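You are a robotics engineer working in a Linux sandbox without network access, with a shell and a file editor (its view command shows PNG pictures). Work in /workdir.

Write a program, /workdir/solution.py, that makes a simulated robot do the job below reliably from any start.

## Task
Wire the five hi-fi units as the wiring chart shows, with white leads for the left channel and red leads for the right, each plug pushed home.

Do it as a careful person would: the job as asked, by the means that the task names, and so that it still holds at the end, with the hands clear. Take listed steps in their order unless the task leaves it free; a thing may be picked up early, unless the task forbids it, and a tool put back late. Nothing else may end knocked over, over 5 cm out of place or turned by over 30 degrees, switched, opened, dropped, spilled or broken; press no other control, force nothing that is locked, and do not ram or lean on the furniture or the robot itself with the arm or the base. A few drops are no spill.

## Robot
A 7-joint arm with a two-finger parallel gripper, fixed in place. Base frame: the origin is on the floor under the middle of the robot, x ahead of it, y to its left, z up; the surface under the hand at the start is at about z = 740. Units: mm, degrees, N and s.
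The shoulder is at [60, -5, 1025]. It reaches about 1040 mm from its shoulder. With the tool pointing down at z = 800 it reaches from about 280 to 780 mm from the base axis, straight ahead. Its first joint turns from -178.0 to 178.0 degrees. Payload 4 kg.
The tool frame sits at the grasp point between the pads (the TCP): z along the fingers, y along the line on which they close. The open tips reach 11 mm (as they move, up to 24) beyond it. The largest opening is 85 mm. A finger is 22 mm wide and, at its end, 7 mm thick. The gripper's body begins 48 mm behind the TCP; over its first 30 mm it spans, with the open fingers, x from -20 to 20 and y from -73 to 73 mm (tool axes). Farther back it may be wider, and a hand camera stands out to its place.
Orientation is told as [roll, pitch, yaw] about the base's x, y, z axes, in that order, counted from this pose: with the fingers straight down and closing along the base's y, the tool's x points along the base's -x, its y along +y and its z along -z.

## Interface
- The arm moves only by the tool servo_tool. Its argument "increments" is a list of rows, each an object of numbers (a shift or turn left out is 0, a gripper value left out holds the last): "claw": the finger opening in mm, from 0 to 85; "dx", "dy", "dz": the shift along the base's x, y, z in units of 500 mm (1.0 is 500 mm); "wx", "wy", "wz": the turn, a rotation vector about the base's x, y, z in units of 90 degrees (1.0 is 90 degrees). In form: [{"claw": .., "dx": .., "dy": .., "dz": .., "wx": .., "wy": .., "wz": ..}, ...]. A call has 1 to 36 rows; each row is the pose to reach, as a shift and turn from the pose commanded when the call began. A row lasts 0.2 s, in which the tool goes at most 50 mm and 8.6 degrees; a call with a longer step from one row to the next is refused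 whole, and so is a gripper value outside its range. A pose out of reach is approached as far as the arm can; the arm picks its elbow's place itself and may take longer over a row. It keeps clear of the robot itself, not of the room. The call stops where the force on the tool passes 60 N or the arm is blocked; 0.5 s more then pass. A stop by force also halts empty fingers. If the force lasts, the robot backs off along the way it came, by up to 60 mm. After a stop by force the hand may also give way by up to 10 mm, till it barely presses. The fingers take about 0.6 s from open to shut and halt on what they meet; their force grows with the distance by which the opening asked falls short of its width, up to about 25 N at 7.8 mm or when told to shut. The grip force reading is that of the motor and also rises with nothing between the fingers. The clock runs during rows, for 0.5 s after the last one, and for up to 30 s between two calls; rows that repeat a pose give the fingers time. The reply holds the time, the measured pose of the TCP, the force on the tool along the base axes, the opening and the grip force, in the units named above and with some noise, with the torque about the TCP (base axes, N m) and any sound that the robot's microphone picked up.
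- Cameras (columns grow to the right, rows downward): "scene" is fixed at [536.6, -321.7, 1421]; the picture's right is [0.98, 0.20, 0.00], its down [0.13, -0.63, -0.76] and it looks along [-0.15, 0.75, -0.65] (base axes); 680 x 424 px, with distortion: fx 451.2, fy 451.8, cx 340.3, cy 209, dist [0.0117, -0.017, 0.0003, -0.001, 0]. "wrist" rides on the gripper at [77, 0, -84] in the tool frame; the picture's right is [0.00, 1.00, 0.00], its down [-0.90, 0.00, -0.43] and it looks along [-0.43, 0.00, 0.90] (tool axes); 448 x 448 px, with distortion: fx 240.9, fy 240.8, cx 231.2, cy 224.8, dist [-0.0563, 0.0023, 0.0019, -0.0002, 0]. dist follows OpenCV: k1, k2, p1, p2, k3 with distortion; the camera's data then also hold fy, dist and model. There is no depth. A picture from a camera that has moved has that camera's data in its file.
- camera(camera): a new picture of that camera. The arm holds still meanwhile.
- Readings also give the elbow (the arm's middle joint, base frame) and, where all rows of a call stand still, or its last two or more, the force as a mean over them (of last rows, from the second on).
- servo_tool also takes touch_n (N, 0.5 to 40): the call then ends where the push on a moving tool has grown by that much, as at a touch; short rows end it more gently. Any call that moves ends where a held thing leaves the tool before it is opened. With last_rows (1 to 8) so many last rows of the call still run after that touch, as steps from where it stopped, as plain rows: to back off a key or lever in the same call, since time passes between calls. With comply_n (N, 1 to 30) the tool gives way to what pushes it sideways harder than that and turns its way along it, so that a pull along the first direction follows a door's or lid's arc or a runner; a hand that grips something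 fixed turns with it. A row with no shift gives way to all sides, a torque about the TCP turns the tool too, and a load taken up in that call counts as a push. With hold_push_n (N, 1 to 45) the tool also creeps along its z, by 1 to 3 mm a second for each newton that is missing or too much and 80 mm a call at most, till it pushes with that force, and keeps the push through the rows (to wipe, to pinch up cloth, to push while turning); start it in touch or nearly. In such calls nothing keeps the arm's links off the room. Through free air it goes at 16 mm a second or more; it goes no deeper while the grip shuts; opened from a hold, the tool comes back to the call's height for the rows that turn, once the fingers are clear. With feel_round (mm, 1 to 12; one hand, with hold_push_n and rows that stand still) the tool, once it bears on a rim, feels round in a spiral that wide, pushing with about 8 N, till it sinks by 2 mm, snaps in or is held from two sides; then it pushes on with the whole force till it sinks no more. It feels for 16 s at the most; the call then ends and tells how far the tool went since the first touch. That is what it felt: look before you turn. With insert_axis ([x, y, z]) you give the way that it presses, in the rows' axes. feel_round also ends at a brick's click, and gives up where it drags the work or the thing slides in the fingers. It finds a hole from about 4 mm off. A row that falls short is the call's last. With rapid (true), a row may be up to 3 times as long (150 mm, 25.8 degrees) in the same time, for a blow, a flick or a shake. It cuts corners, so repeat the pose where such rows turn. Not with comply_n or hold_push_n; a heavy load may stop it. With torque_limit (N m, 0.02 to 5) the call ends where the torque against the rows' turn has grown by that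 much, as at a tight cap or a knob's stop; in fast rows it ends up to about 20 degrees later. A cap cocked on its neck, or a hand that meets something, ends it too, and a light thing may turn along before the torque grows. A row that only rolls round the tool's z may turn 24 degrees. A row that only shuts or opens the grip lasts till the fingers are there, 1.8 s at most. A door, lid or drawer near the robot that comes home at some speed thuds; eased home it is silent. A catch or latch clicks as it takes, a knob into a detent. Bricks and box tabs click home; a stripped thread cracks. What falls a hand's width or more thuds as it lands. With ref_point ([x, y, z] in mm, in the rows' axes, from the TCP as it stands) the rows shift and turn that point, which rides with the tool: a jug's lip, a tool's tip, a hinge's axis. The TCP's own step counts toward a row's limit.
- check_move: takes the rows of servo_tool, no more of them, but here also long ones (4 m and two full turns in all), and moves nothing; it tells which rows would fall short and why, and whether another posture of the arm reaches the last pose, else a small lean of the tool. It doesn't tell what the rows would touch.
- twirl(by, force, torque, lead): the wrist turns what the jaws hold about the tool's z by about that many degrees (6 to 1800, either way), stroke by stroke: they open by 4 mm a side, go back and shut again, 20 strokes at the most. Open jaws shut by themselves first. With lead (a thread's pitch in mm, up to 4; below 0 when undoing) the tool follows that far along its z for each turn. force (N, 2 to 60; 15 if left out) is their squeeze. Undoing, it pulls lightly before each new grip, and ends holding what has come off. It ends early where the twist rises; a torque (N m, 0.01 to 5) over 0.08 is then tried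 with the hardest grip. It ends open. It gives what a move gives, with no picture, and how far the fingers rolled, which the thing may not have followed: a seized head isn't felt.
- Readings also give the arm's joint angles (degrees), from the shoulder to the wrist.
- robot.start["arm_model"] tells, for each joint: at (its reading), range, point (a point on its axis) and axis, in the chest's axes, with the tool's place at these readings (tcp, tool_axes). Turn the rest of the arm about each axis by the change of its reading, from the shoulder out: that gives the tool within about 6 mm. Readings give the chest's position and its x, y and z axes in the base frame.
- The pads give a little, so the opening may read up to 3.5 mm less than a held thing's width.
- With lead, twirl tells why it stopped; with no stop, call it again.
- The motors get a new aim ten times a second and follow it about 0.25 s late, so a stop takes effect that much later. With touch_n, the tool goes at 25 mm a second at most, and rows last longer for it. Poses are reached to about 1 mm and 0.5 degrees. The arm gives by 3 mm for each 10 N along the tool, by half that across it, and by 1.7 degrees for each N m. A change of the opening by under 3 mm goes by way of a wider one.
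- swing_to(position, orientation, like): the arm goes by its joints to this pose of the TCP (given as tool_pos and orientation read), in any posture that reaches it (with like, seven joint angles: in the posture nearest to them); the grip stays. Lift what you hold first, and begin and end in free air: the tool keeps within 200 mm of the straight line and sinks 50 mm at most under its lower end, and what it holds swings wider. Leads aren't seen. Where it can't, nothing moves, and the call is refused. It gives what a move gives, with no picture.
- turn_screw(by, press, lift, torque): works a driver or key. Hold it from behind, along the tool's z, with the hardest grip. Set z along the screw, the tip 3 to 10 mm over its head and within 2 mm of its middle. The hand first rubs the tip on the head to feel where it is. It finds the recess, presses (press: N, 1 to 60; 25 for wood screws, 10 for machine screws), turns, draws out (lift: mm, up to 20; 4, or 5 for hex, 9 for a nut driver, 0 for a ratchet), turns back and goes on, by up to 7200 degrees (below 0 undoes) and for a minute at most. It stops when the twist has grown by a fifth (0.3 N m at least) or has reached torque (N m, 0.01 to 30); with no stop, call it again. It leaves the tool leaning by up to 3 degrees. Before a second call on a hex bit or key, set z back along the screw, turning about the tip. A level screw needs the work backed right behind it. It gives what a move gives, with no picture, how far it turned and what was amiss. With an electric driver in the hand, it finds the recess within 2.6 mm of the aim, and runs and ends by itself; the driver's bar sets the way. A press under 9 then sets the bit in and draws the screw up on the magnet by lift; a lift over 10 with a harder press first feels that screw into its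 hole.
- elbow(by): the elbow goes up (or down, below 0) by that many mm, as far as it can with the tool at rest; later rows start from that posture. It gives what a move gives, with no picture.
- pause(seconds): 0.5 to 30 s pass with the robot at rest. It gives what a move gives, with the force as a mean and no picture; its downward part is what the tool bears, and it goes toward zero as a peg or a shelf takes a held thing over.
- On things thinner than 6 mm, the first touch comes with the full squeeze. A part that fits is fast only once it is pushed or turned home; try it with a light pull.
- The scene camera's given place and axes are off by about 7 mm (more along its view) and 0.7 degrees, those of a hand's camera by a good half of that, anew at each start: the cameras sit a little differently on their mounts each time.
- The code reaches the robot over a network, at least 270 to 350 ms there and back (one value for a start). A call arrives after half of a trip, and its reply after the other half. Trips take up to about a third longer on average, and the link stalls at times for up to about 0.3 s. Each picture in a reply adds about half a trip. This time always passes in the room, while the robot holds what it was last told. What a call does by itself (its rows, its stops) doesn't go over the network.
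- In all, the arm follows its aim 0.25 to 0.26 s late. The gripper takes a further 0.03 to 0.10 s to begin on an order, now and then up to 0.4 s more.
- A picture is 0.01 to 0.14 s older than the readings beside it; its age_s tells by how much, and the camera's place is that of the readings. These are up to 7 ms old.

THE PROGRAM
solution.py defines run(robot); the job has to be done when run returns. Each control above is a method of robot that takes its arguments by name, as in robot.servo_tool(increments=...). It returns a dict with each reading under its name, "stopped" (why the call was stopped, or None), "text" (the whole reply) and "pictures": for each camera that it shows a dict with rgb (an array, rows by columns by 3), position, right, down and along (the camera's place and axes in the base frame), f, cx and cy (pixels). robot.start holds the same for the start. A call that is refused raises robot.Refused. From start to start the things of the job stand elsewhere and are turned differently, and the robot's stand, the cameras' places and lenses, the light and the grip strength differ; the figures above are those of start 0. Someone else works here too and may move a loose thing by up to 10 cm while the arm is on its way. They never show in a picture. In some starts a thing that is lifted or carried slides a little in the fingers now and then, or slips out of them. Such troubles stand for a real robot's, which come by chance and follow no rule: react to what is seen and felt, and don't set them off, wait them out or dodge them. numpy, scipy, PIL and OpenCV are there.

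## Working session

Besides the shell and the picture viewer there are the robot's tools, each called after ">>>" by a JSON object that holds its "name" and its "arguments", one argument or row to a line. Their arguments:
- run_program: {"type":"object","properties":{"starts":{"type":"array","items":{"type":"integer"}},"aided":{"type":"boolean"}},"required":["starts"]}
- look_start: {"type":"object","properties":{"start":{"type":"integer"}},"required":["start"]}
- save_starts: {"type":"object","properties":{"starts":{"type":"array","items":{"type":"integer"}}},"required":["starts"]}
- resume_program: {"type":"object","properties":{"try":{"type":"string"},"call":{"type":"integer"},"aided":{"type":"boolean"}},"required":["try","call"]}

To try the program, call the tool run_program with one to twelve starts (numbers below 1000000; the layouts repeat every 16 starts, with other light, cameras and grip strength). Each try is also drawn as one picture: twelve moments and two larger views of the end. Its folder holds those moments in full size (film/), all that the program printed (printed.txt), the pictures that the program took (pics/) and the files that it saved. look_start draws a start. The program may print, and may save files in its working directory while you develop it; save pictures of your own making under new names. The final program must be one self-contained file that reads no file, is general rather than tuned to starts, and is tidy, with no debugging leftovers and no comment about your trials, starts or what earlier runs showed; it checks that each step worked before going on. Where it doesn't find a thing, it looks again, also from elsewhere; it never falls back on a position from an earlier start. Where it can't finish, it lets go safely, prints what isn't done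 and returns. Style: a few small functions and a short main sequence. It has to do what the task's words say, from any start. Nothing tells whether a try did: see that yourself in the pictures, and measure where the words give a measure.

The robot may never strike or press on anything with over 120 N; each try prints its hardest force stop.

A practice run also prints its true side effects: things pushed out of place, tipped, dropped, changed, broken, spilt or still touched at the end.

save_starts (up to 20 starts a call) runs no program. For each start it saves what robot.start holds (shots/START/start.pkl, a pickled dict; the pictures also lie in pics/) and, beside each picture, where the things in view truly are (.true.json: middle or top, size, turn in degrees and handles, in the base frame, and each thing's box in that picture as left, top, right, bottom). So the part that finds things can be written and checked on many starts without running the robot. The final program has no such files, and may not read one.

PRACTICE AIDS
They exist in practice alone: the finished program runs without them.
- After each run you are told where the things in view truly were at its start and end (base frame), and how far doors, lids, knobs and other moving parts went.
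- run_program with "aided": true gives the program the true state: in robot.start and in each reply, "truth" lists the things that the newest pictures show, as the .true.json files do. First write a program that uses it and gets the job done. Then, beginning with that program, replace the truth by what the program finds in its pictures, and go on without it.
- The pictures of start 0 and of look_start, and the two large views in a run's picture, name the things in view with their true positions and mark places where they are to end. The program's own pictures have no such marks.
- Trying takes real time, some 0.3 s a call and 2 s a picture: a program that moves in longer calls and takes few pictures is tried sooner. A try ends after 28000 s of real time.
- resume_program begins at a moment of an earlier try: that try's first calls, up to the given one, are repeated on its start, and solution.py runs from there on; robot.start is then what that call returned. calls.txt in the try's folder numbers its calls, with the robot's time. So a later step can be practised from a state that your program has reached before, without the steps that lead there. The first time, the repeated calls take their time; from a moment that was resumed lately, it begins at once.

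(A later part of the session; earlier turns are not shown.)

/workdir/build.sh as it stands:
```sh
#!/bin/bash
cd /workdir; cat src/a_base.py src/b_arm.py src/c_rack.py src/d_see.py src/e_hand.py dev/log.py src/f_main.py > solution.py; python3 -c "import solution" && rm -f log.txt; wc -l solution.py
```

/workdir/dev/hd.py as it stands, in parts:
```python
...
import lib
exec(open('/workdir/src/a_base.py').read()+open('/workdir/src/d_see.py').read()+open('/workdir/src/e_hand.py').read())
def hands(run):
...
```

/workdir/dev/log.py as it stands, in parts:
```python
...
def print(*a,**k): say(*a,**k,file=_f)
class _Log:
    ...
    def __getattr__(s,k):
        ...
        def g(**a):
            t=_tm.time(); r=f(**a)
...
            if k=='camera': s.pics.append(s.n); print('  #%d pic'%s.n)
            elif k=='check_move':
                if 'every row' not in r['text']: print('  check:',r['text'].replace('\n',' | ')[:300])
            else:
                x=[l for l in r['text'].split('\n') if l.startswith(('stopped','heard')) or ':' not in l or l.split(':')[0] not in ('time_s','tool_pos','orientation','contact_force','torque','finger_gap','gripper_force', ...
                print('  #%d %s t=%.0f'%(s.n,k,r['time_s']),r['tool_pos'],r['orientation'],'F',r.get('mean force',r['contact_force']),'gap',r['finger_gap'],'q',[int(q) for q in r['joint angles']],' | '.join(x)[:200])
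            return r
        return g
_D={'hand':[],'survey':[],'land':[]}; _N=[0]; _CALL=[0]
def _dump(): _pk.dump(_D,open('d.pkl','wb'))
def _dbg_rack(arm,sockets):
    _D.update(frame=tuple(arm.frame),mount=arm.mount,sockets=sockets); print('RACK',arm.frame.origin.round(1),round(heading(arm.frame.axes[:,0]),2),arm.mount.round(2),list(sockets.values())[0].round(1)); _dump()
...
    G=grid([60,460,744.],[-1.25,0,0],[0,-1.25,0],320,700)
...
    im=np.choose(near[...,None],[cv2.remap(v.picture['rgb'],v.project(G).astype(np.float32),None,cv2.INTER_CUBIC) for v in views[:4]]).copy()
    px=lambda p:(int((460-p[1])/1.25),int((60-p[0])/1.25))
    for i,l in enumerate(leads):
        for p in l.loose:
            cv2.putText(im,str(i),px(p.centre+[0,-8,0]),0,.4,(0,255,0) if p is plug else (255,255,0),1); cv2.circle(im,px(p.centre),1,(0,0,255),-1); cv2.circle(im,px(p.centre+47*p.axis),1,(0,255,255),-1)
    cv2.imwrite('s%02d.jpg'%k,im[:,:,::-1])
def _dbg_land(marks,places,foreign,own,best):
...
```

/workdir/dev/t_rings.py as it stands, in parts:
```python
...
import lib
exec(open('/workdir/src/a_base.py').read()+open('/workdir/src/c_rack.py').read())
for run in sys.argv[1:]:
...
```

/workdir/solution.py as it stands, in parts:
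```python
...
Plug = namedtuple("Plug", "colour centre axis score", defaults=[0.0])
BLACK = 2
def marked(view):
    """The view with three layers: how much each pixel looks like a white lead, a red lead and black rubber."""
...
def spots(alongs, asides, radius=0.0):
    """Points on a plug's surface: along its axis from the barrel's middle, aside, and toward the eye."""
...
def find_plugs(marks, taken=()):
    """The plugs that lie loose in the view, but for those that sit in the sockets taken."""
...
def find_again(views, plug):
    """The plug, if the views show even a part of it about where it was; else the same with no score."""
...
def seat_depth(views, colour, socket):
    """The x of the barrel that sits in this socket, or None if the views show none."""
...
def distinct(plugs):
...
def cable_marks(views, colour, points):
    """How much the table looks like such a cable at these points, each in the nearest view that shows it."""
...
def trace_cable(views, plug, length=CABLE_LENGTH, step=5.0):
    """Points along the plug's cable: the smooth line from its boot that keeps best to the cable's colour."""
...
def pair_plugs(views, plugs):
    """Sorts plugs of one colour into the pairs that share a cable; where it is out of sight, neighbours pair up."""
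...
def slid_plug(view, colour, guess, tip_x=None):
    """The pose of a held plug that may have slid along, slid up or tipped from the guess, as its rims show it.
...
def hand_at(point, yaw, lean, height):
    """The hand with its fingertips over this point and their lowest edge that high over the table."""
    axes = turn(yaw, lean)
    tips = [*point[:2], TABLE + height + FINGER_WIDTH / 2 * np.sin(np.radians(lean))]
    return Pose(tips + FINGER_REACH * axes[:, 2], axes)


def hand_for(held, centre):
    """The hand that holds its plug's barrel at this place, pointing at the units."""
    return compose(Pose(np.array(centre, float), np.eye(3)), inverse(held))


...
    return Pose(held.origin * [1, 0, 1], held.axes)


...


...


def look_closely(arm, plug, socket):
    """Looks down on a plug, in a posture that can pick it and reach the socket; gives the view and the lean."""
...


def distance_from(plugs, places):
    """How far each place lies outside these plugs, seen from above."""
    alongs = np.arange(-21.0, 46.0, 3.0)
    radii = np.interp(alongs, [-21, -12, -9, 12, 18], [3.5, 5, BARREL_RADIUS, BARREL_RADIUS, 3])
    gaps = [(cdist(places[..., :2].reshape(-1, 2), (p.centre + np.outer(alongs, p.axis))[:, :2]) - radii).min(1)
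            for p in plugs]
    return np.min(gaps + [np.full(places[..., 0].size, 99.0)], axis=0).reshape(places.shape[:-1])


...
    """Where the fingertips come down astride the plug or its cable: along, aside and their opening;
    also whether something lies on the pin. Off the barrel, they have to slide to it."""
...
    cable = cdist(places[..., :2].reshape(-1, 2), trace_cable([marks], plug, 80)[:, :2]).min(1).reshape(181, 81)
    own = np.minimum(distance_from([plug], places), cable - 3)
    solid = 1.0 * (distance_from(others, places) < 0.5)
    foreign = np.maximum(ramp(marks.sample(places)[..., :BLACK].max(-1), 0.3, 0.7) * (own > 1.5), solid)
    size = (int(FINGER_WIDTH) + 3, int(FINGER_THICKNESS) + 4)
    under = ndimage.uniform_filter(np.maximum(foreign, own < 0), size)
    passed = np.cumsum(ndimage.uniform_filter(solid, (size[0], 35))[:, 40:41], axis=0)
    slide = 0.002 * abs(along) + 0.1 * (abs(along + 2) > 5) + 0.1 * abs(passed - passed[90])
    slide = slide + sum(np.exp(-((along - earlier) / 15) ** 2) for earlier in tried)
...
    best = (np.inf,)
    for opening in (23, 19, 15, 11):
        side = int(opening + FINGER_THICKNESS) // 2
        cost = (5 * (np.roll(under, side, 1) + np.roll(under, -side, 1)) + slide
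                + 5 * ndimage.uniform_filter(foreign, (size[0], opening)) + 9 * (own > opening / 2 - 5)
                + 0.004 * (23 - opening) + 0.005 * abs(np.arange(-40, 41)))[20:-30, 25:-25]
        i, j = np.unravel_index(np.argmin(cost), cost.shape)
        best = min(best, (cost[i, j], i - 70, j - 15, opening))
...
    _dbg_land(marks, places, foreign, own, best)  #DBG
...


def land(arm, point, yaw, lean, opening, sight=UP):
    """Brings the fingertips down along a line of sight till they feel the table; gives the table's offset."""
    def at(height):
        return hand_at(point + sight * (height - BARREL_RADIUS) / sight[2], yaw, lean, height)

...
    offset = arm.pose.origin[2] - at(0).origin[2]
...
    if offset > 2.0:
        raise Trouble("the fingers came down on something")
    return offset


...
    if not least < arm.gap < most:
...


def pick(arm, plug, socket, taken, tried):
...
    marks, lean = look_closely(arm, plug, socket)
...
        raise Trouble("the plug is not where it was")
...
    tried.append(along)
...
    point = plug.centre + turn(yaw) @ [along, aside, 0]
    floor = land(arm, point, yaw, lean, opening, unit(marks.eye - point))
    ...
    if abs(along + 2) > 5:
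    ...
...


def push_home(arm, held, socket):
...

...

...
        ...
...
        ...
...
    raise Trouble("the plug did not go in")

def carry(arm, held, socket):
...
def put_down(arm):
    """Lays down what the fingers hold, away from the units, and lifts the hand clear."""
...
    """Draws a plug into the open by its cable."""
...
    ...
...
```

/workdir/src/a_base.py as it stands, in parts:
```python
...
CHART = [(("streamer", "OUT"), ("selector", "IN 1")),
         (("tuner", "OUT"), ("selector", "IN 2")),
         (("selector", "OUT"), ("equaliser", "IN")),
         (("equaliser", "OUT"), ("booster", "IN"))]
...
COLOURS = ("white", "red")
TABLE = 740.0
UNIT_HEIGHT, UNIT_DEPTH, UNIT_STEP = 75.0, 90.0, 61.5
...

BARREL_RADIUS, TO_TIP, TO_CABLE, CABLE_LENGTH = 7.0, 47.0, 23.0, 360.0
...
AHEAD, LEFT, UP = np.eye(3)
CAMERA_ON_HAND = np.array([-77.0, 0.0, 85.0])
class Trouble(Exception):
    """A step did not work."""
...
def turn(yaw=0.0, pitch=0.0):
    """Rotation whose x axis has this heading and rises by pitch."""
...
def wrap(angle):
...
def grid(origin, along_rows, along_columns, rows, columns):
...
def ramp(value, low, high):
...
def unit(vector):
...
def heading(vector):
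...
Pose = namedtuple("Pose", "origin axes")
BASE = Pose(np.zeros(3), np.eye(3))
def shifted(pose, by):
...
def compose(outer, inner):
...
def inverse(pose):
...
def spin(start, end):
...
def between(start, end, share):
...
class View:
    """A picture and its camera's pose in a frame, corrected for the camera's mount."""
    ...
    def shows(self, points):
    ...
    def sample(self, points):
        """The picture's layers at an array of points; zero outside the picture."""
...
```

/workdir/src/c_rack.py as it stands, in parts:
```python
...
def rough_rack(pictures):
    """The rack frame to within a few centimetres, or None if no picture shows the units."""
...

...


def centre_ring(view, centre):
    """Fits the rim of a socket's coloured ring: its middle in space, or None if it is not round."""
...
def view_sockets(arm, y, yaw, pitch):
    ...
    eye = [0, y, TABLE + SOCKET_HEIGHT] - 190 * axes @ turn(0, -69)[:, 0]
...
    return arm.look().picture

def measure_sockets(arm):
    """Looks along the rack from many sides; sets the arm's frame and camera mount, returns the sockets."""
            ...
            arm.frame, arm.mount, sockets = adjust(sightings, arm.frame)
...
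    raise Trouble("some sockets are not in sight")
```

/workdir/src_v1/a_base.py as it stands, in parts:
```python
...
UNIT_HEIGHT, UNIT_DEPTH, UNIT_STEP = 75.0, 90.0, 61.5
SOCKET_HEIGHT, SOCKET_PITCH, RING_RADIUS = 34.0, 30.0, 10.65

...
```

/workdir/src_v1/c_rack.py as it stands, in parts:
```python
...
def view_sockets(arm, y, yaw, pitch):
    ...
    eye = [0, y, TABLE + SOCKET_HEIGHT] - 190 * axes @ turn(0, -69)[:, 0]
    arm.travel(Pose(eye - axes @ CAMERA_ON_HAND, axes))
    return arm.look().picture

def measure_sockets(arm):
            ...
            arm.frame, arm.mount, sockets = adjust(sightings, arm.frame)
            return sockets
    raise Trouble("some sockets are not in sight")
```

```bash
cd /workdir && cat > src/b_arm.py <<'E'
# ---------------------------------------------------------------- the arm

class Arm:
    """Moves the hand to poses in a frame. The hand's x points away from its camera, its z up the tool."""

    def __init__(self, robot):
        self.robot, self.reading = robot, robot.start
        self.frame, self.mount = BASE, np.zeros(6)
        self.commanded = self.pose

    @property
    def pose(self):
        axes = Rotation.from_euler("xyz", self.reading["orientation"], degrees=True).as_matrix()
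        return compose(inverse(self.frame), Pose(np.array(self.reading["tool_pos"]), axes))

    @property
    def aim(self):
        return compose(inverse(self.frame), self.commanded)

    @property
    def gap(self):
        return self.reading["finger_gap"]

    def note(self, reading, goal):
        """Keeps track of the commanded pose, from which the rows count; tells whether the goal was reached."""
        self.reading = reading
        reached = not reading["stopped"] and np.linalg.norm(self.pose.origin - goal.origin) < 8
        self.commanded = compose(self.frame, between(goal, self.pose, 0.3 if reached else 1))
        return reached

    def look(self):
        return View(self.robot.camera(camera="wrist")["pictures"]["wrist"], self.frame, self.mount)

    def rows(self, poses, **extra):
        start = self.aim
        return [dict(zip(("dx", "dy", "dz"), (self.frame.axes @ (pose.origin - start.origin) / 500).tolist()),
                     **dict(zip(("wx", "wy", "wz"), (self.frame.axes @ spin(start, pose) / 90).tolist())), **extra)
                for pose in poses]

    def move(self, *poses, step=40.0, claw=None, **options):
        """Goes through the poses on straight lines, by that step a row; tells whether it got there."""
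        path, extra = [], {} if claw is None else {"claw": float(claw)}
        for start, end, size in zip((self.aim, *poses), poses, np.broadcast_to(step, len(poses))):
            count = int(max(np.linalg.norm(end.origin - start.origin) / size, np.linalg.norm(spin(start, end)) / 8))
            path += [between(start, end, share) for share in np.linspace(0, 1, count + 2)[1:]]
        parts = [path[i:i + 36] for i in range(0, len(path), 36)]
        return all(self.note(self.robot.servo_tool(increments=self.rows(part, **extra), **options), part[-1])
                   for part in parts)

    def go(self, *poses, **options):
        if not self.move(*poses, **options):
            raise Trouble("the arm was stopped on its way")

    def grip(self, opening):
        self.move(self.aim, self.aim, claw=opening)

    def reaches(self, poses):
        return "every row is in reach" in self.robot.check_move(increments=self.rows(poses))["text"]

    def swing(self, side, flipped):
        """Changes posture high over the table: the elbow to one side and the wrist flipped over or not."""
        rest = Pose(np.array([-180.0, np.clip(self.pose.origin[1], -150, 150), TABLE + 250]), turn())
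        goal = compose(self.frame, rest)
        bearing = heading(goal.origin - 60 * AHEAD)
        wrist = [150 * side, -60, 27 * side] if flipped else [-45 * side, 55, -140 * side]
        like = np.array([bearing + 35 * side, 38, 50 * side, 100, *wrist])
        like[6] = np.clip(like[6] + wrap(heading(goal.axes[:, 0]) - bearing), -160, 160)
        orientation = Rotation.from_matrix(goal.axes).as_euler("xyz", degrees=True)
        self.move(shifted(self.aim, UP * max(TABLE + 230 - self.pose.origin[2], 0)))
        try:
            self.note(self.robot.swing_to(position=goal.origin.tolist(), orientation=orientation.tolist(),
                                          like=like.tolist()), rest)
        except self.robot.Refused as why:  #DBG
            print('REFUSED', why)  #DBG
        except self.robot.Refused:
            pass

    def travel(self, *plans, claw=None):
        """Each plan is a pose in free air and the poses to follow. Takes the empty hand to the start of the
        first plan that is in reach, changing posture if need be, and gives that plan's number."""
        for posture in (None, (-1, True), (1, True), (1, False), (-1, False)):
            if posture:
                self.swing(*posture)
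            for number, plan in enumerate(plans):
                if self.reaches(plan):
                    self.go(plan[0], claw=claw)
                    return number
        raise Trouble("a pose is out of reach")


E
python3 - <<'E'
c=open('/workdir/src/c_rack.py').read()
c=c.replace("    arm.travel(Pose(eye - axes @ CAMERA_ON_HAND, axes))\n","    arm.travel([Pose(eye - axes @ CAMERA_ON_HAND, axes)])\n")
c=c.replace('''def centre_ring(view, centre):''','''def find_rack(arm):
    """Sets the arm's frame roughly, looking round with the hand if the first pictures don't show the units."""
    frame = rough_rack(arm.robot.start["pictures"].values())
    for bearing in (0, 50, -50):
        if frame is None:
            arm.travel([Pose(turn(bearing) @ [380, 0, TABLE + 340], turn(bearing, 15))])
            frame = rough_rack([arm.look().picture, arm.robot.camera(camera="scene")["pictures"]["scene"]])
    if frame is None:
        raise Trouble("the units are not in sight")
    arm.frame = frame


def centre_ring(view, centre):''')
c=c.replace('''            return sockets
''','''            return {name: point - RING_OVER_BORE * UP for name, point in sockets.items()}
''')
open('/workdir/src/c_rack.py','w').write(c)
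a=open('/workdir/src/a_base.py').read()
a=a.replace("SOCKET_HEIGHT, SOCKET_PITCH, RING_RADIUS = 34.0, 30.0, 10.65","SOCKET_HEIGHT, SOCKET_PITCH, RING_RADIUS, RING_OVER_BORE = 34.0, 30.0, 10.65, 0.7")
open('/workdir/src/a_base.py','w').write(a)
E
cat > src/e_hand.py <<'E'
# ---------------------------------------------------------------- handling a plug

FINGER_REACH, FINGER_WIDTH, FINGER_THICKNESS, OPENING = 23.9, 22.0, 7.0, 23.0
HAND_OUTLINE = np.array(
    [(a * np.interp(z, [40, 48, 78, 100], [12, 20, 20, 40]), b * np.interp(z, [16, 27, 49, 69], [20, 43, 55, 65]), z)
     for z in range(-24, 100, 6) for a in (-1, 1) for b in (-1, 0, 1)]
    + [CAMERA_ON_HAND + corner for corner in itertools.product((-22, 22), repeat=3)])
RACK_HALF_WIDTH, ROOM_TO_THE_LEFT = 318.0, 398.0
HOME, AT_THE_DOOR, CARRYING_HEIGHT = -17.0, -53.0, TABLE + 62


def hand_at(point, yaw, lean, height):
    """The hand with its fingertips over this point and their lowest edge that high over the table."""
    axes = turn(yaw, lean)
    tips = [*point[:2], TABLE + height + FINGER_WIDTH / 2 * np.sin(np.radians(lean))]
    return Pose(tips + FINGER_REACH * axes[:, 2], axes)


def hand_for(held, centre):
    """The hand that holds its plug's barrel at this place, pointing at the units."""
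    return compose(Pose(np.array(centre, float), np.eye(3)), inverse(held))


def in_hand(hand, centre):
    """The pose in the hand of a level plug, once the fingers have shut on it."""
    held = compose(inverse(hand), Pose(centre, turn(heading(hand.axes[:, 0]))))
    return Pose(held.origin * [1, 0, 1], held.axes)


def has_room(hand):
    """Whether the hand keeps off the units and off the things that stand to the left of the mat."""
    x, y, z = (hand.origin + HAND_OUTLINE @ hand.axes.T).T
    return not np.any((x > -3) & (abs(y) < RACK_HALF_WIDTH) & (z < TABLE + UNIT_HEIGHT + 5)
                      | (y > ROOM_TO_THE_LEFT) & (z < TABLE + 115))


def leans_for(plug):
    """The leans of the hand in which it has room to take the plug."""
    return [lean for lean in (10, 0, 18, 26) if has_room(hand_at(plug.centre, heading(plug.axis), lean, 0))]


def look_closely(arm, plug, socket):
    """Looks down on a plug, in a posture that can pick it and reach the socket; gives the view and the lean."""
    yaw, leans, plans = heading(plug.axis), leans_for(plug), []
    for lean in leans:
        axes, grip = turn(yaw, max(lean - 10, 0)), hand_at(plug.centre, yaw, lean, 0)
        eye = plug.centre - (55 + 4 * max(lean - 10, 0)) * plug.axis + 210 * UP
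        plans.append([Pose(eye - axes @ CAMERA_ON_HAND, axes), shifted(grip, 15 * plug.axis),
                      hand_for(in_hand(grip, plug.centre), socket + (HOME + 15) * AHEAD)])
    lean = leans[arm.travel(*plans, claw=OPENING)]
    return marked(arm.look()), lean


def distance_from(plugs, places):
    """How far each place lies outside these plugs, seen from above."""
    alongs = np.arange(-21.0, 46.0, 3.0)
    radii = np.interp(alongs, [-21, -12, -9, 12, 18], [3.5, 5, BARREL_RADIUS, BARREL_RADIUS, 3])
    gaps = [(cdist(places[..., :2].reshape(-1, 2), (p.centre + np.outer(alongs, p.axis))[:, :2]) - radii).min(1)
            for p in plugs]
    return np.min(gaps + [np.full(places[..., 0].size, 99.0)], axis=0).reshape(places.shape[:-1])


def plan_landing(marks, plug, lean, others, tried):
    """Where the fingertips come down astride the plug or its cable: along, aside and their opening;
    also whether something lies on the pin. Off the barrel, they have to slide to it."""
    yaw, along = heading(plug.axis), np.arange(-90, 91)[:, None]
    places = grid(plug.centre + turn(yaw) @ [-90, -40, 0], plug.axis, turn(yaw)[:, 1], 181, 81)
    cable = cdist(places[..., :2].reshape(-1, 2), trace_cable([marks], plug, 80)[:, :2]).min(1).reshape(181, 81)
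    own = np.minimum(distance_from([plug], places), cable - 3)
    solid = 1.0 * (distance_from(others, places) < 0.5)
    foreign = np.maximum(ramp(marks.sample(places)[..., :BLACK].max(-1), 0.3, 0.7) * (own > 1.5), solid)
    size = (int(FINGER_WIDTH) + 3, int(FINGER_THICKNESS) + 4)
    under = ndimage.uniform_filter(np.maximum(foreign, own < 0), size)
    passed = np.cumsum(ndimage.uniform_filter(solid, (size[0], 35))[:, 40:41], axis=0)
    slide = 0.002 * abs(along) + 0.1 * (abs(along + 2) > 5) + 0.1 * abs(passed - passed[90])
    slide = slide + sum(np.exp(-((along - earlier) / 15) ** 2) for earlier in tried)
    slide = slide + [[0 if has_room(hand_at(place, yaw, lean, 0)) else 99] for place in places[:, 40]]
    best = (np.inf,)
    for opening in (23, 19, 15, 11):
        side = int(opening + FINGER_THICKNESS) // 2
        cost = (5 * (np.roll(under, side, 1) + np.roll(under, -side, 1)) + slide
                + 5 * ndimage.uniform_filter(foreign, (size[0], opening)) + 9 * (own > opening / 2 - 5)
                + 0.004 * (23 - opening) + 0.005 * abs(np.arange(-40, 41)))[20:-30, 25:-25]
        i, j = np.unravel_index(np.argmin(cost), cost.shape)
        best = min(best, (cost[i, j], i - 70, j - 15, opening))
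    print('   landing', np.round(best, 2), 'pin', foreign[100:150, 30:51].mean().round(3))  #DBG
    _dbg_land(marks, places, foreign, own, best)  #DBG
    return *best[1:], foreign[100:150, 30:51].mean() > 0.02


def land(arm, point, yaw, lean, opening, sight=UP):
    """Brings the fingertips down along a line of sight till they feel the table; gives the table's offset."""
    def at(height):
        return hand_at(point + sight * (height - BARREL_RADIUS) / sight[2], yaw, lean, height)

    arm.go(at(100), at(38), step=(40, 20), claw=opening)
    arm.move(at(7), at(-4), step=(5, 1.5), touch_n=3.5)
    offset = arm.pose.origin[2] - at(0).origin[2]
    print('   touch', round(offset, 1), (arm.pose.origin - at(offset).origin).round(1))  #DBG
    if offset > 2.0:
        raise Trouble("the fingers came down on something")
    return offset


def check_gap(arm, least=11.5, most=16.0):
    if not least < arm.gap < most:
        raise Trouble("the fingers do not hold the right thing")


def pick(arm, plug, socket, taken, tried):
    """Takes a loose plug by its barrel and draws it out from under other cables; gives its pose in the hand."""
    marks, lean = look_closely(arm, plug, socket)
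    plug = find_again([marks], plug)
    if not plug.score:
        raise Trouble("the plug is not where it was")
    others = [p for p in find_plugs(marks, taken) if np.linalg.norm(p.centre - plug.centre) > 11]
    others += [Plug(None, home, AHEAD) for home in taken]
    along, aside, opening, pinned = plan_landing(marks, plug, lean, others, tried)
    tried.append(along)
    yaw = heading(plug.axis)
    point = plug.centre + turn(yaw) @ [along, aside, 0]
    floor = land(arm, point, yaw, lean, opening, unit(marks.eye - point))
    astride = hand_at(plug.centre + along * plug.axis, yaw, lean, floor + 0.8)
    if abs(along + 2) > 5:
        arm.move(astride, astride, astride, hand_at(plug.centre - plug.axis, yaw, lean, floor + 0.8),
                 step=5, claw=OPENING - 1, touch_n=8)
    elif abs(aside) > 1:
        arm.move(astride)
    arm.grip(0)
    check_gap(arm)
    held = in_hand(arm.pose, plug.centre + floor * UP)
    if pinned:
        arm.move(shifted(arm.aim, 4 * UP), shifted(arm.aim, 14 * UP - 45 * plug.axis), step=5, touch_n=6)
    return held


def push_home(arm, held, socket):
    """Feels the plug into the socket and pushes it to the end; tells whether it snapped in."""
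    def at(depth):
        return hand_for(held, socket + depth * AHEAD)

    arm.move(at(AT_THE_DOOR), at(-41), at(HOME - 12), step=(5, 2, 5), touch_n=7)
    if "snap" not in arm.reading["text"] and compose(arm.pose, held).origin[0] > -41:
        arm.move(at(HOME + 10), step=2, touch_n=18)
    print('   pushed', (compose(arm.pose, held).origin - socket).round(1), 'snap' in arm.reading['text'])  #DBG
    return "snap" in arm.reading["text"]


def plug_in(arm, colour, held, socket):
    """Pushes the held plug home and lets go; after each miss it looks how the plug sits and aims anew."""
    tip_x = None
    for offset in (0 * UP, 0 * UP, 3 * UP, -3 * UP, 2.5 * LEFT, -2.5 * LEFT):
        check_gap(arm)
        held = compose(inverse(arm.pose), slid_plug(arm.look(), colour, compose(arm.pose, held), tip_x))
        _dbg_hand(arm, colour, held, socket)  #DBG
        if held.axes[0, 0] < np.cos(np.radians(35)) or not has_room(hand_for(held, socket + (HOME - 2) * AHEAD)):
            raise Trouble("the plug sits badly in the fingers")
        if push_home(arm, held, socket + offset):
            arm.go(arm.aim, arm.aim, shifted(arm.aim, [-12, 0, 70]), step=20, claw=OPENING + 1)
            return
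        tip_x = 0.5 if abs(compose(arm.pose, held).origin[0] + TO_TIP) < 8 else None
    raise Trouble("the plug did not go in")


def carry(arm, held, socket):
    """Takes the plug over the other leads to before its socket."""
    lifted = shifted(arm.aim, [-6, 0, CARRYING_HEIGHT - compose(arm.aim, held).origin[2]])
    arm.go(lifted, hand_for(held, [AT_THE_DOOR - 20, socket[1], CARRYING_HEIGHT]), step=(15, 25))


def push_again(arm, colour, socket, depth):
    """Takes hold of a plug that sticks out of its socket and pushes it home."""
    held = in_hand(hand_at(np.zeros(2), 0, 10, 0), (TABLE + BARREL_RADIUS) * UP)
    grip = hand_for(held, socket + depth * AHEAD)
    arm.travel([shifted(grip, [-15, 0, 80]), grip], claw=OPENING + 1)
    arm.go(grip, step=5, touch_n=4)
    arm.grip(0)
    plug_in(arm, colour, held, socket)


def put_down(arm):
    """Lays down what the fingers hold, away from the units, and lifts the hand clear."""
    here = arm.aim
    if 8 < arm.gap < 18 and here.origin[2] > TABLE + 42:
        places = [[min(here.origin[0], x), here.origin[1], z]
                  for x, z in ((-65, here.origin[2]), (-85, CARRYING_HEIGHT + 18), (-170, CARRYING_HEIGHT + 18))]
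        arm.move(*(Pose(np.array(place), here.axes) for place in places), step=12)
        arm.move(shifted(arm.aim, UP * (TABLE + 22 - arm.aim.origin[2])), step=4, touch_n=3)
    arm.grip(np.clip(arm.gap, OPENING, 85))
    arm.move(shifted(arm.aim, UP * max(TABLE + 130 - arm.aim.origin[2], 0)), step=20)


def tow_options(views, plug):
    """(cost, place, yaw, goal) for each hold on the plug's cable from which it can be drawn into the open."""
    cable = trace_cable(views, plug)
    target = np.array([np.clip(plug.centre[0] - 80, -200, -130), np.clip(plug.centre[1], -290, 280), TABLE + 3])
    doubt = np.cumsum(1 - cable_marks(views, plug.colour, cable)) / 20
    for i in range(4, 45):
        way = unit(unit(target - plug.centre) * [1, 1, 0] - 0.2 * plug.axis)
        goal = np.clip(target + (TO_CABLE + 5 * i) * way, [-300, -330, 0], [-90, 330, np.inf])
        for yaw in wrap(heading(cable[i + 2] - cable[i - 2]) + np.array([0, 180])):
            beside = cable[i] + spots(range(-12, 13, 3), (-16, -13, -10, -7, 7, 10, 13, 16)) @ turn(yaw).T
            crowd = sum(cable_marks(views, colour, beside).mean() for colour in COLOURS)
            faint = 1 - cable_marks(views, plug.colour, cable[i - 3:i + 4]).mean()
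            if has_room(hand_at(cable[i], yaw, 0, 0)) and has_room(hand_at(goal, yaw, 0, 0)):
                yield 5 * crowd + faint + doubt[i] + i / 200 + abs(yaw) / 900, cable[i], yaw, goal


def tow(arm, views, plug, tried):
    """Draws a plug into the open by its cable."""
    options = [(cost + sum(np.linalg.norm(place - earlier) < 20 for earlier in tried), place, yaw, goal)
               for cost, place, yaw, goal in tow_options(views, plug)]
    if not options:
        raise Trouble("there is no room to take hold of the cable")
    cost, place, yaw, goal = min(options, key=lambda option: option[0])
    tried.append(place)
    print('   tow', round(cost, 2), place.round(), round(yaw), goal.round())  #DBG
    arm.travel([hand_at(place, yaw, 0, 130), hand_at(place, yaw, 0, 0), hand_at(goal, yaw, 0, 0)], claw=16)
    land(arm, place, yaw, 0, 16)
    arm.grip(0)
    check_gap(arm, 1, 7)
    arm.move(hand_at(place, yaw, 0, 20), hand_at(goal, yaw, 0, 20), step=5, touch_n=6)
    arm.move(hand_at(arm.aim.origin, yaw, 0, 7))
    put_down(arm)


E
cat > src/f_main.py <<'E'
# ---------------------------------------------------------------- the job

NEAR_STATIONS = [(-105, -240), (-105, 0), (-105, 240)]
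WIDE_STATIONS = [(-175, -290), (-175, -100), (-175, 100), (-175, 290)]


class Lead:
    """A lead: its loose plugs, the sockets still meant for them, those wired, and what has failed on it."""

    def __init__(self, loose, ends):
        self.colour, self.loose, self.ends, self.wired = loose[0].colour, loose, ends, []
        self.failures, self.landings, self.tows = 0, [], []


def survey(arm, stations):
    """Views of the table from these stations."""
    views = []
    for x, y in sorted(stations, key=lambda station: -station[1] * np.sign(arm.pose.origin[1] + 0.01)):
        arm.travel(*([Pose(np.array([x - back, y, TABLE + 200.0]), turn())] for back in (0, 50)), claw=85)
        views.append(marked(arm.look()))
    return views


def plugs_in(views, taken=()):
    return distinct([plug for marks in views for plug in find_plugs(marks, taken)])


def find_leads(arm, sockets):
    """Pairs the plugs and gives each lead the line of the chart that lies nearest to it."""
    views, leads = survey(arm, WIDE_STATIONS), []
    for stations in (NEAR_STATIONS, [(-60, y) for y in (-300, -120, 120, 300)], []):
        plugs = plugs_in(views)
        if all(sum(p.colour == colour and p.score > 0.55 for p in plugs) >= 2 * len(CHART) for colour in COLOURS):
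            break
        views += survey(arm, stations)
    for colour in COLOURS:
        own = [plug for plug in plugs if plug.colour == colour][:2 * len(CHART)]
        if len(own) < 2 * len(CHART):
            raise Trouble(f"not all {colour} plugs are in sight")
        pairs = sorted(pair_plugs(views, own), key=lambda pair: sum(plug.centre[1] for plug in pair))
        links = sorted(([(*end, colour) for end in link] for link in CHART),
                       key=lambda ends: sum(sockets[end][1] for end in ends))
        leads += map(Lead, pairs, links)
    return leads, views


def homes(leads, sockets):
    return [sockets[end] + HOME * AHEAD for lead in leads for end in lead.wired]


def follow(leads, views, taken):
    """Gives the loose plugs their new places: each clear sighting goes to a plug, and few plugs move."""
    seen = plugs_in(views, taken)
    for colour in COLOURS:
        slots = [(lead.loose, i) for lead in leads if lead.colour == colour for i in range(len(lead.loose))]
        known, options = [loose[i] for loose, i in slots], [plug for plug in seen if plug.colour == colour]
        options += [find_again(views, plug) for plug in known
                    if all(np.linalg.norm(plug.centre - other.centre) > 11 for other in options)]
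        if known:
            scores = np.array([plug.score for plug in options])
            moved = cdist([plug.centre for plug in known], [plug.centre for plug in options])
            for k, n in zip(*linear_sum_assignment(np.log(moved + 5) - 6 * ramp(scores, 0.45, 0.6) - 2 * scores)):
                loose, i = slots[k]
                if moved[k, n] > 8 or scores[n] < 0.55: print('   moved', colour, loose[i].centre[:2].round(), options[n].centre[:2].round(), round(heading(options[n].axis)), round(scores[n], 2))  #DBG
                loose[i] = options[n]


def take_stock(arm, leads, sockets, thorough):
    """Looks where the loose plugs lie and how the wired ones sit; gives the views and the plugs that stick out."""
    def depths():
        return {end: seat_depth(views, lead.colour, sockets[end]) for lead in leads for end in lead.wired}

    views = survey(arm, NEAR_STATIONS)
    if thorough or None in depths().values():
        views += survey(arm, WIDE_STATIONS)
    seats = depths()
    print('   seats', [None if d is None else float(d) for d in seats.values()])  #DBG
    for lead in leads:
        for end in [end for end in lead.wired if seats[end] is None]:
            lead.wired.remove(end)
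            lead.ends.append(end)
            lead.loose.append(Plug(lead.colour, np.array([-55, sockets[end][1], TABLE + BARREL_RADIUS]), AHEAD))
    follow(leads, views, homes(leads, sockets))
    return views, {end: depth for end, depth in seats.items() if depth is not None and depth < HOME - 4.5}


def covers(lead, other, sockets):
    """About how many of the other lead's loose plugs this one's cable will lie on, once it is wired."""
    first, second = (sockets[end][1] for end in lead.ends + lead.wired)
    t = np.linspace(0, 1, 40)
    line = np.column_stack([-40 - (780 - 1.28 * abs(first - second)) * t * (1 - t),
                            first + (second - first) * t * t * (3 - 2 * t)])
    return sum(ramp(cdist([plug.centre[:2]], line).min(), 45, 15) for plug in other.loose)


def next_move(leads, sockets):
    """Finishes one lead before the next, which is the one that buries least. Its first plug goes to the
    socket that opens the cable's loop, so that the second plug stays where it is."""
    waiting = [lead for lead in leads if lead.ends]
    lead = min(waiting, key=lambda lead: 10 * (lead.failures // 6) - 9 * len(lead.wired) + sum(
        covers(lead, other, sockets) - covers(other, lead, sockets) for other in waiting))

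    def cost(move):
        plug, end = move
        apart = plug.centre - np.mean([p.centre for p in lead.loose], axis=0) + 1e-6
        way = sockets[end] + HOME * AHEAD - plug.centre
        crossed = apart[1] * (sockets[end][1] - np.mean([sockets[name][1] for name in lead.ends])) < 0
        return (ramp(way @ unit(apart), 35, 0) + abs(way[1]) / 400 + 0.5 * crossed
                + ramp(plug.score, 0.6, 0.3) + 3 * (not leans_for(plug)))

    return lead, *min(itertools.product(lead.loose, lead.ends), key=cost)


def advance(arm, leads, sockets, views):
    """Wires one plug, or draws it into the open if the hand cannot get at it where it lies."""
    lead, plug, end = next_move(leads, sockets)
    print('MOVE', _N[0], 't', arm.reading['time_s'], plug.colour, plug.centre[:2].round(), round(heading(plug.axis)), round(plug.score, 2), end, round(sockets[end][1]))  #DBG
    _dbg_survey(views, leads, plug)  #DBG
    lead.failures += 1
    if not leans_for(plug) or lead.failures % 3 == 0:
        lead.landings = []
        tow(arm, views, plug, lead.tows)
        return
    held = pick(arm, plug, sockets[end], homes(leads, sockets), lead.landings)
    carry(arm, held, sockets[end])
    plug_in(arm, lead.colour, held, sockets[end])
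    lead.loose = [other for other in lead.loose if other is not plug]
    lead.ends.remove(end)
    lead.wired.append(end)
    lead.failures, lead.landings, lead.tows = 0, [], []


def wire_all(arm, sockets):
    """Works till a look over the rack shows every plug home; gives the sockets that are not done."""
    (leads, views), sticking_out = find_leads(arm, sockets), {}
    for _ in range(45):
        failed = False
        try:
            if sticking_out:
                end = next(iter(sticking_out))
                print('AGAIN', end)  #DBG
                push_again(arm, end[2], sockets[end], sticking_out[end])
            else:
                advance(arm, leads, sockets, views)
        except Trouble as trouble:
            print(f"Trying again: {trouble}.")
            say(_N[0], 'trouble:', trouble)  #DBG
            failed = True
            put_down(arm)
        _N[0] += 1  #DBG
        views, sticking_out = take_stock(arm, leads, sockets, failed)
        undone = [*sticking_out, *(end for lead in leads for end in lead.ends)]
        if not undone:
            break
    _dbg_survey(views, leads, None)  #DBG
    return undone


def run(robot):
    robot = _Log(robot)  #DBG
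    arm = Arm(robot)
    try:
        find_rack(arm)
        arm.swing(-1, True)
        sockets = measure_sockets(arm)
        _dbg_rack(arm, sockets)  #DBG
        undone = wire_all(arm, sockets)
        say('left', undone, 'moves', _N[0])  #DBG
        print("Not done: " + ", ".join(map(" ".join, undone)) if undone else "All sixteen plugs are home.")
    except Trouble as trouble:
        say('STOP', trouble)  #DBG
        print(f"The wiring is not finished: {trouble}.")
        put_down(arm)
E
python3 - <<'E'
l=open('/workdir/dev/log.py').read()
l=l.replace('''def _dbg_hand(arm,plug,held,end):
    arm.look(); _D['hand'].append(dict(n=arm.robot.n,att=_N[0],colour=plug.colour,held=tuple(held),pose=tuple(arm.pose),end=end,gap=arm.gap)); _dump()''','''def _dbg_hand(arm,colour,held,socket):
    _D['hand'].append(dict(n=arm.robot.n,att=_N[0],colour=colour,held=tuple(held),pose=tuple(arm.pose),end=None,socket=socket,gap=arm.gap)); _dump()''')
l=l.replace('''def _dbg_survey(views,leads,plug,k):
    _N[0]=k
''','''def _dbg_survey(views,leads,plug):
    k=_N[0]; _D['survey'].append(dict(att=k,n=len(views),call=_CALL[0],leads=[(l.colour,[tuple(p) for p in l.loose],list(l.ends),list(l.wired)) for l in leads])); _dump()
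''')
l=l.replace("near=np.argmin([np.linalg.norm(G-v.eye,axis=-1) for v in views[:3]],0)","near=np.argmax([v.shows(G)/np.linalg.norm(G-v.eye,axis=-1) for v in views[:4]],0)").replace("for v in views[:3]])","for v in views[:4]])")
l=l.replace("            s.n+=1\n","            s.n+=1; _CALL[0]=s.n\n").replace("_N=[0]","_N=[0]; _CALL=[0]")
open('/workdir/dev/log.py','w').write(l)
E
./build.sh; python3 -m pyflakes solution.py 2>/dev/null | head
cat > dev/sum.sh <<'E'
#!/bin/bash
# sum.sh run  : one line per move
for r in "$@"; do echo; echo "== $r"; grep -E "^MOVE|^AGAIN|Trying|landing|touch |tow |pushed|slid|moved|REFUSED|swing_to|Not done|not finished" /workdir/runs/$r/log.txt | grep -v "servo_tool" | sed -E "s/#[0-9]+ swing_to.*/SWING/; s/touch ([-0-9.]+) .*/touch \1/; s/(slid \[[^]]*\]).*/\1/; s/\('([a-z]{3})[a-z]*', '([^']*)'[^)]*\)/\1\2/" | cut -c1-100 | tr '\n' ' ' | sed 's/MOVE/\n/g' | sed -E "s/ +/ /g; s/\. / /g; s/\.\]/]/g; s/\[ /[/g"; done; echo
E
chmod +x dev/sum.sh
```

```text
979 solution.py
```

>>> {"name": "run_program", "arguments": {
  "starts": [7,2,9,10]
}}

```text
start 7: the program ran to its end; ended at 891 s after 512 calls; force stops 0; side effects: hf left lead2 a on the floor; hf left lead2 b on the floor; picture: runs/013_start7/film.png
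truly, at the start (base frame, mm): white jack lead middle [309.0, -76.0, 743.0]; white jack plug middle [433.0, -64.0, 747.0], turned 87.0 degrees; white jack plug middle [430.0, -104.0, 747.0], turned 87.0 degrees; red jack lead middle [303.0, -144.0, 743.0]; red jack plug middle [427.0, -140.0, 747.0], turned 83.0 degrees; red jack plug middle [422.0, -180.0, 747.0], turned 83.0 degrees; white jack lead middle [347.0, 135.0, 743.0]; white jack plug middle [469.0, 110.0, 747.0], turned 69.0 degrees; white jack plug middle [455.0, 72.0, 747.0], turned 69.0 degrees; red jack lead middle [353.0, -3.0, 743.0]; red jack plug middle [474.0, 25.0, 747.0], turned 94.0 degrees; red jack plug middle [477.0, -15.0, 747.0], turned 94.0 degrees; white jack lead middle [345.0, -254.0, 743.0]; white jack plug middle [466.0, -222.0, 747.0], turned 95.0 degrees; white jack plug middle [470.0, -262.0, 747.0], turned 95.0 degrees; red jack lead middle [361.0, -330.0, 743.0]
truly, at the end (base frame, mm): white jack lead middle [450.0, -110.0, 776.0]; white jack plug middle [535.0, -4.0, 774.0], turned 91.0 degrees; white jack plug middle [535.0, -95.0, 774.0], turned 91.0 degrees; red jack lead middle [458.0, -120.0, 770.0]; red jack plug middle [535.0, -33.0, 774.0], turned 90.0 degrees; red jack plug middle [534.0, -125.0, 774.0], turned 90.0 degrees; white jack lead middle [347.0, 135.0, 743.0]; white jack plug middle [469.0, 110.0, 747.0], turned 69.0 degrees; white jack plug middle [455.0, 72.0, 747.0], turned 69.0 degrees; red jack lead middle [433.0, -63.0, 758.0]; red jack plug middle [535.0, 58.0, 774.0], turned 90.0 degrees; red jack plug middle [535.0, -184.0, 774.0], turned 89.0 degrees; red jack lead middle [312.0, -315.0, 743.0]; red jack plug middle [419.0, -248.0,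 747.0], turned 109.0 degrees; red jack plug middle [442.0, -337.0, 747.0], turned 87.0 degrees; white jack lead middle [427.0, -347.0, 773.0]
0 trouble: the arm was stopped on its way
1 trouble: the arm was stopped on its way
3 trouble: the arm was stopped on its way
9 trouble: the arm was stopped on its way
10 trouble: the arm was stopped on its way
12 trouble: the arm was stopped on its way
17 trouble: the fingers came down on something
18 trouble: the plug did not go in
STOP the arm was stopped on its way

start 2: the program ran to its end; ended at 1878 s after 1146 calls; force stops 0; side effects: none; picture: runs/013_start2/film.png
truly, at the start (base frame, mm): white jack lead middle [357.0, -96.0, 743.0]; white jack plug middle [478.0, -66.0, 747.0], turned 95.0 degrees; white jack plug middle [481.0, -106.0, 747.0], turned 95.0 degrees; red jack lead middle [405.0, -167.0, 743.0]; red jack plug middle [527.0, -144.0, 747.0], turned 91.0 degrees; red jack plug middle [528.0, -184.0, 747.0], turned 91.0 degrees; white jack lead middle [338.0, 118.0, 743.0]; white jack plug middle [463.0, 116.0, 747.0], turned 79.0 degrees; white jack plug middle [455.0, 76.0, 747.0], turned 79.0 degrees; red jack lead middle [404.0, -31.0, 743.0]; red jack plug middle [513.0, 28.0, 747.0], turned 109.0 degrees; red jack plug middle [526.0, -10.0, 747.0], turned 109.0 degrees; white jack lead middle [369.0, -236.0, 743.0]; white jack plug middle [492.0, -216.0, 747.0], turned 90.0 degrees; white jack plug middle [492.0, -256.0, 747.0], turned 90.0 degrees; red jack lead middle [391.0, -296.0, 743.0]
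truly, at the end (base frame, mm): white jack lead middle [468.0, -64.0, 758.0]; white jack plug middle [584.0, -3.0, 774.0], turned 90.0 degrees; white jack plug middle [584.0, -95.0, 774.0], turned 90.0 degrees; red jack lead middle [465.0, -80.0, 756.0]; red jack plug middle [585.0, -33.0, 774.0], turned 90.0 degrees; red jack plug middle [585.0, -125.0, 774.0], turned 90.0 degrees; white jack lead middle [484.0, -33.0, 761.0]; white jack plug middle [585.0, 88.0, 774.0], turned 90.0 degrees; white jack plug middle [585.0, -155.0, 774.0], turned 90.0 degrees; red jack lead middle [418.0, 47.0, 756.0]; red jack plug middle [585.0, 58.0, 774.0], turned 90.0 degrees; red jack plug middle [464.0, -19.0, 748.0], turned 84.0 degrees; white jack lead middle [444.0, -253.0, 750.0]; white jack plug middle [465.0, -138.0, 747.0], turned 138.0 degrees; white jack plug middle [585.0, -215.0, 774.0], turned 91.0 degrees; red jack lead middle [472.0, -334.0, 757.0]
1 trouble: the arm was stopped on its way
2 trouble: the fingers came down on something
3 trouble: the fingers came down on something
9 trouble: the arm was stopped on its way
10 trouble: the arm was stopped on its way
12 trouble: the fingers do not hold the right thing
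13 trouble: the fingers do not hold the right thing
16 trouble: the arm was stopped on its way
17 trouble: the fingers came down on something
18 trouble: the fingers came down on something
19 trouble: the fingers do not hold the right thing
22 trouble: the arm was stopped on its way
23 trouble: the arm was stopped on its way
24 trouble: the arm was stopped on its way
25 trouble: the plug did not go in
27 trouble: the arm was stopped on its way
32 trouble: the fingers came down on something
39 trouble: the fingers came down on something
42 trouble: the fingers came down on something
43 trouble: the fingers came down on something
44 trouble: the fingers came down on something
left [('booster', 'IN', 'white'), ('selector', 'OUT', 'white'), ('equaliser', 'IN', 'white'), ('selector', 'IN 1', 'white'), ('equaliser', 'OUT', 'red'), ('selector', 'OUT', 'red'), ('equaliser', 'IN', 'red'), ('tuner', 'OUT', 'red'), ('selector', 'IN 2', 'red')] moves 45

start 9: the program ran to its end; ended at 1877 s after 1017 calls; force stops 0; side effects: none; picture: runs/013_start9/film.png
truly, at the start (base frame, mm): white jack lead middle [284.0, -322.0, 743.0]; white jack plug middle [384.0, -395.0, 747.0], turned 44.0 degrees; white jack plug middle [355.0, -423.0, 747.0], turned 44.0 degrees; red jack lead middle [263.0, -404.0, 743.0]; red jack plug middle [354.0, -489.0, 747.0], turned 37.0 degrees; red jack plug middle [322.0, -514.0, 747.0], turned 37.0 degrees; white jack lead middle [550.0, -234.0, 743.0]; white jack plug middle [645.0, -318.0, 747.0], turned 30.0 degrees; white jack plug middle [610.0, -338.0, 747.0], turned 30.0 degrees; red jack lead middle [439.0, -264.0, 743.0]; red jack plug middle [499.0, -373.0, 747.0], turned 19.0 degrees; red jack plug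 middle [461.0, -386.0, 747.0], turned 19.0 degrees; white jack lead middle [170.0, -449.0, 743.0]; white jack plug middle [272.0, -520.0, 747.0], turned 46.0 degrees; white jack plug middle [244.0, -549.0, 747.0], turned 46.0 degrees; red jack lead middle [114.0, -497.0, 743.0]
truly, at the end (base frame, mm): white jack lead middle [356.0, -384.0, 757.0]; white jack plug middle [482.0, -416.0, 774.0], turned 45.0 degrees; white jack plug middle [417.0, -481.0, 774.0], turned 45.0 degrees; red jack lead middle [358.0, -436.0, 791.0]; red jack plug middle [461.0, -437.0, 774.0], turned 45.0 degrees; red jack plug middle [396.0, -502.0, 774.0], turned 45.0 degrees; white jack lead middle [385.0, -368.0, 766.0]; white jack plug middle [547.0, -351.0, 774.0], turned 45.0 degrees; white jack plug middle [375.0, -523.0, 774.0], turned 45.0 degrees; red jack lead middle [368.0, -386.0, 761.0]; red jack plug middle [525.0, -373.0, 774.0], turned 45.0 degrees; red jack plug middle [353.0, -544.0, 774.0], turned 45.0 degrees; white jack lead middle [184.0, -554.0, 760.0]; white jack plug middle [332.0, -566.0, 774.0], turned 45.0 degrees; white jack plug middle [203.0, -695.0, 774.0], turned 44.0 degrees; red jack lead middle [173.0, -568.0, 761.0]
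6 trouble: the arm was stopped on its way
13 trouble: the fingers came down on something
18 trouble: there is no room to take hold of the cable
24 trouble: the arm was stopped on its way
25 trouble: a pose is out of reach
32 trouble: the fingers came down on something
33 trouble: a pose is out of reach
34 trouble: the fingers came down on something
36 trouble: the fingers came down on something
left [('equaliser', 'OUT', 'red'), ('selector', 'OUT', 'red')] moves 45

start 10: the program ran to its end; ended at 842 s after 493 calls; force stops 0; side effects: none; picture: runs/013_start10/film.png
truly, at the start (base frame, mm): white jack lead middle [358.0, 322.0, 743.0]; white jack plug middle [435.0, 420.0, 747.0], turned 132.0 degrees; white jack plug middle [462.0, 391.0, 747.0], turned 132.0 degrees; red jack lead middle [378.0, 237.0, 743.0]; red jack plug middle [461.0, 331.0, 747.0], turned 129.0 degrees; red jack plug middle [486.0, 300.0, 747.0], turned 129.0 degrees; white jack lead middle [144.0, 399.0, 743.0]; white jack plug middle [249.0, 467.0, 747.0], turned 114.0 degrees; white jack plug middle [265.0, 430.0, 747.0], turned 114.0 degrees; red jack lead middle [291.0, 384.0, 743.0]; red jack plug middle [372.0, 478.0, 747.0], turned 130.0 degrees; red jack plug middle [398.0, 447.0, 747.0], turned 130.0 degrees; white jack lead middle [440.0, 155.0, 743.0]; white jack plug middle [511.0, 258.0, 747.0], turned 136.0 degrees; white jack plug middle [540.0, 230.0, 747.0], turned 136.0 degrees; red jack lead middle [497.0, 115.0, 743.0]
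truly, at the end (base frame, mm): white jack lead middle [374.0, 292.0, 745.0]; white jack plug middle [472.0, 384.0, 749.0], turned -31.0 degrees; white jack plug middle [441.0, 350.0, 747.0], turned -87.0 degrees; red jack lead middle [320.0, 373.0, 752.0]; red jack plug middle [437.0, 460.0, 774.0], turned 136.0 degrees; red jack plug middle [420.0, 304.0, 753.0], turned 83.0 degrees; white jack lead middle [144.0, 399.0, 743.0]; white jack plug middle [249.0, 467.0, 747.0], turned 114.0 degrees; white jack plug middle [265.0, 430.0, 747.0], turned 113.0 degrees; red jack lead middle [393.0, 359.0, 763.0]; red jack plug middle [373.0, 525.0, 774.0], turned 136.0 degrees; red jack plug middle [543.0, 351.0, 774.0], turned 135.0 degrees; white jack lead middle [556.0, 183.0, 759.0]; white jack plug middle [566.0, 332.0, 774.0], turned 136.0 degrees; white jack plug middle [695.0, 203.0, 774.0], turned 134.0 degrees; red jack lead middle [568.0, 172.0, 758.0]
6 trouble: the arm was stopped on its way
7 trouble: the plug did not go in
8 trouble: the fingers came down on something
9 trouble: the fingers do not hold the right thing
11 trouble: the fingers came down on something
12 trouble: the fingers came down on something
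14 trouble: the arm was stopped on its way
15 trouble: the fingers came down on something
17 trouble: the plug sits badly in the fingers
STOP the arm was stopped on its way
```

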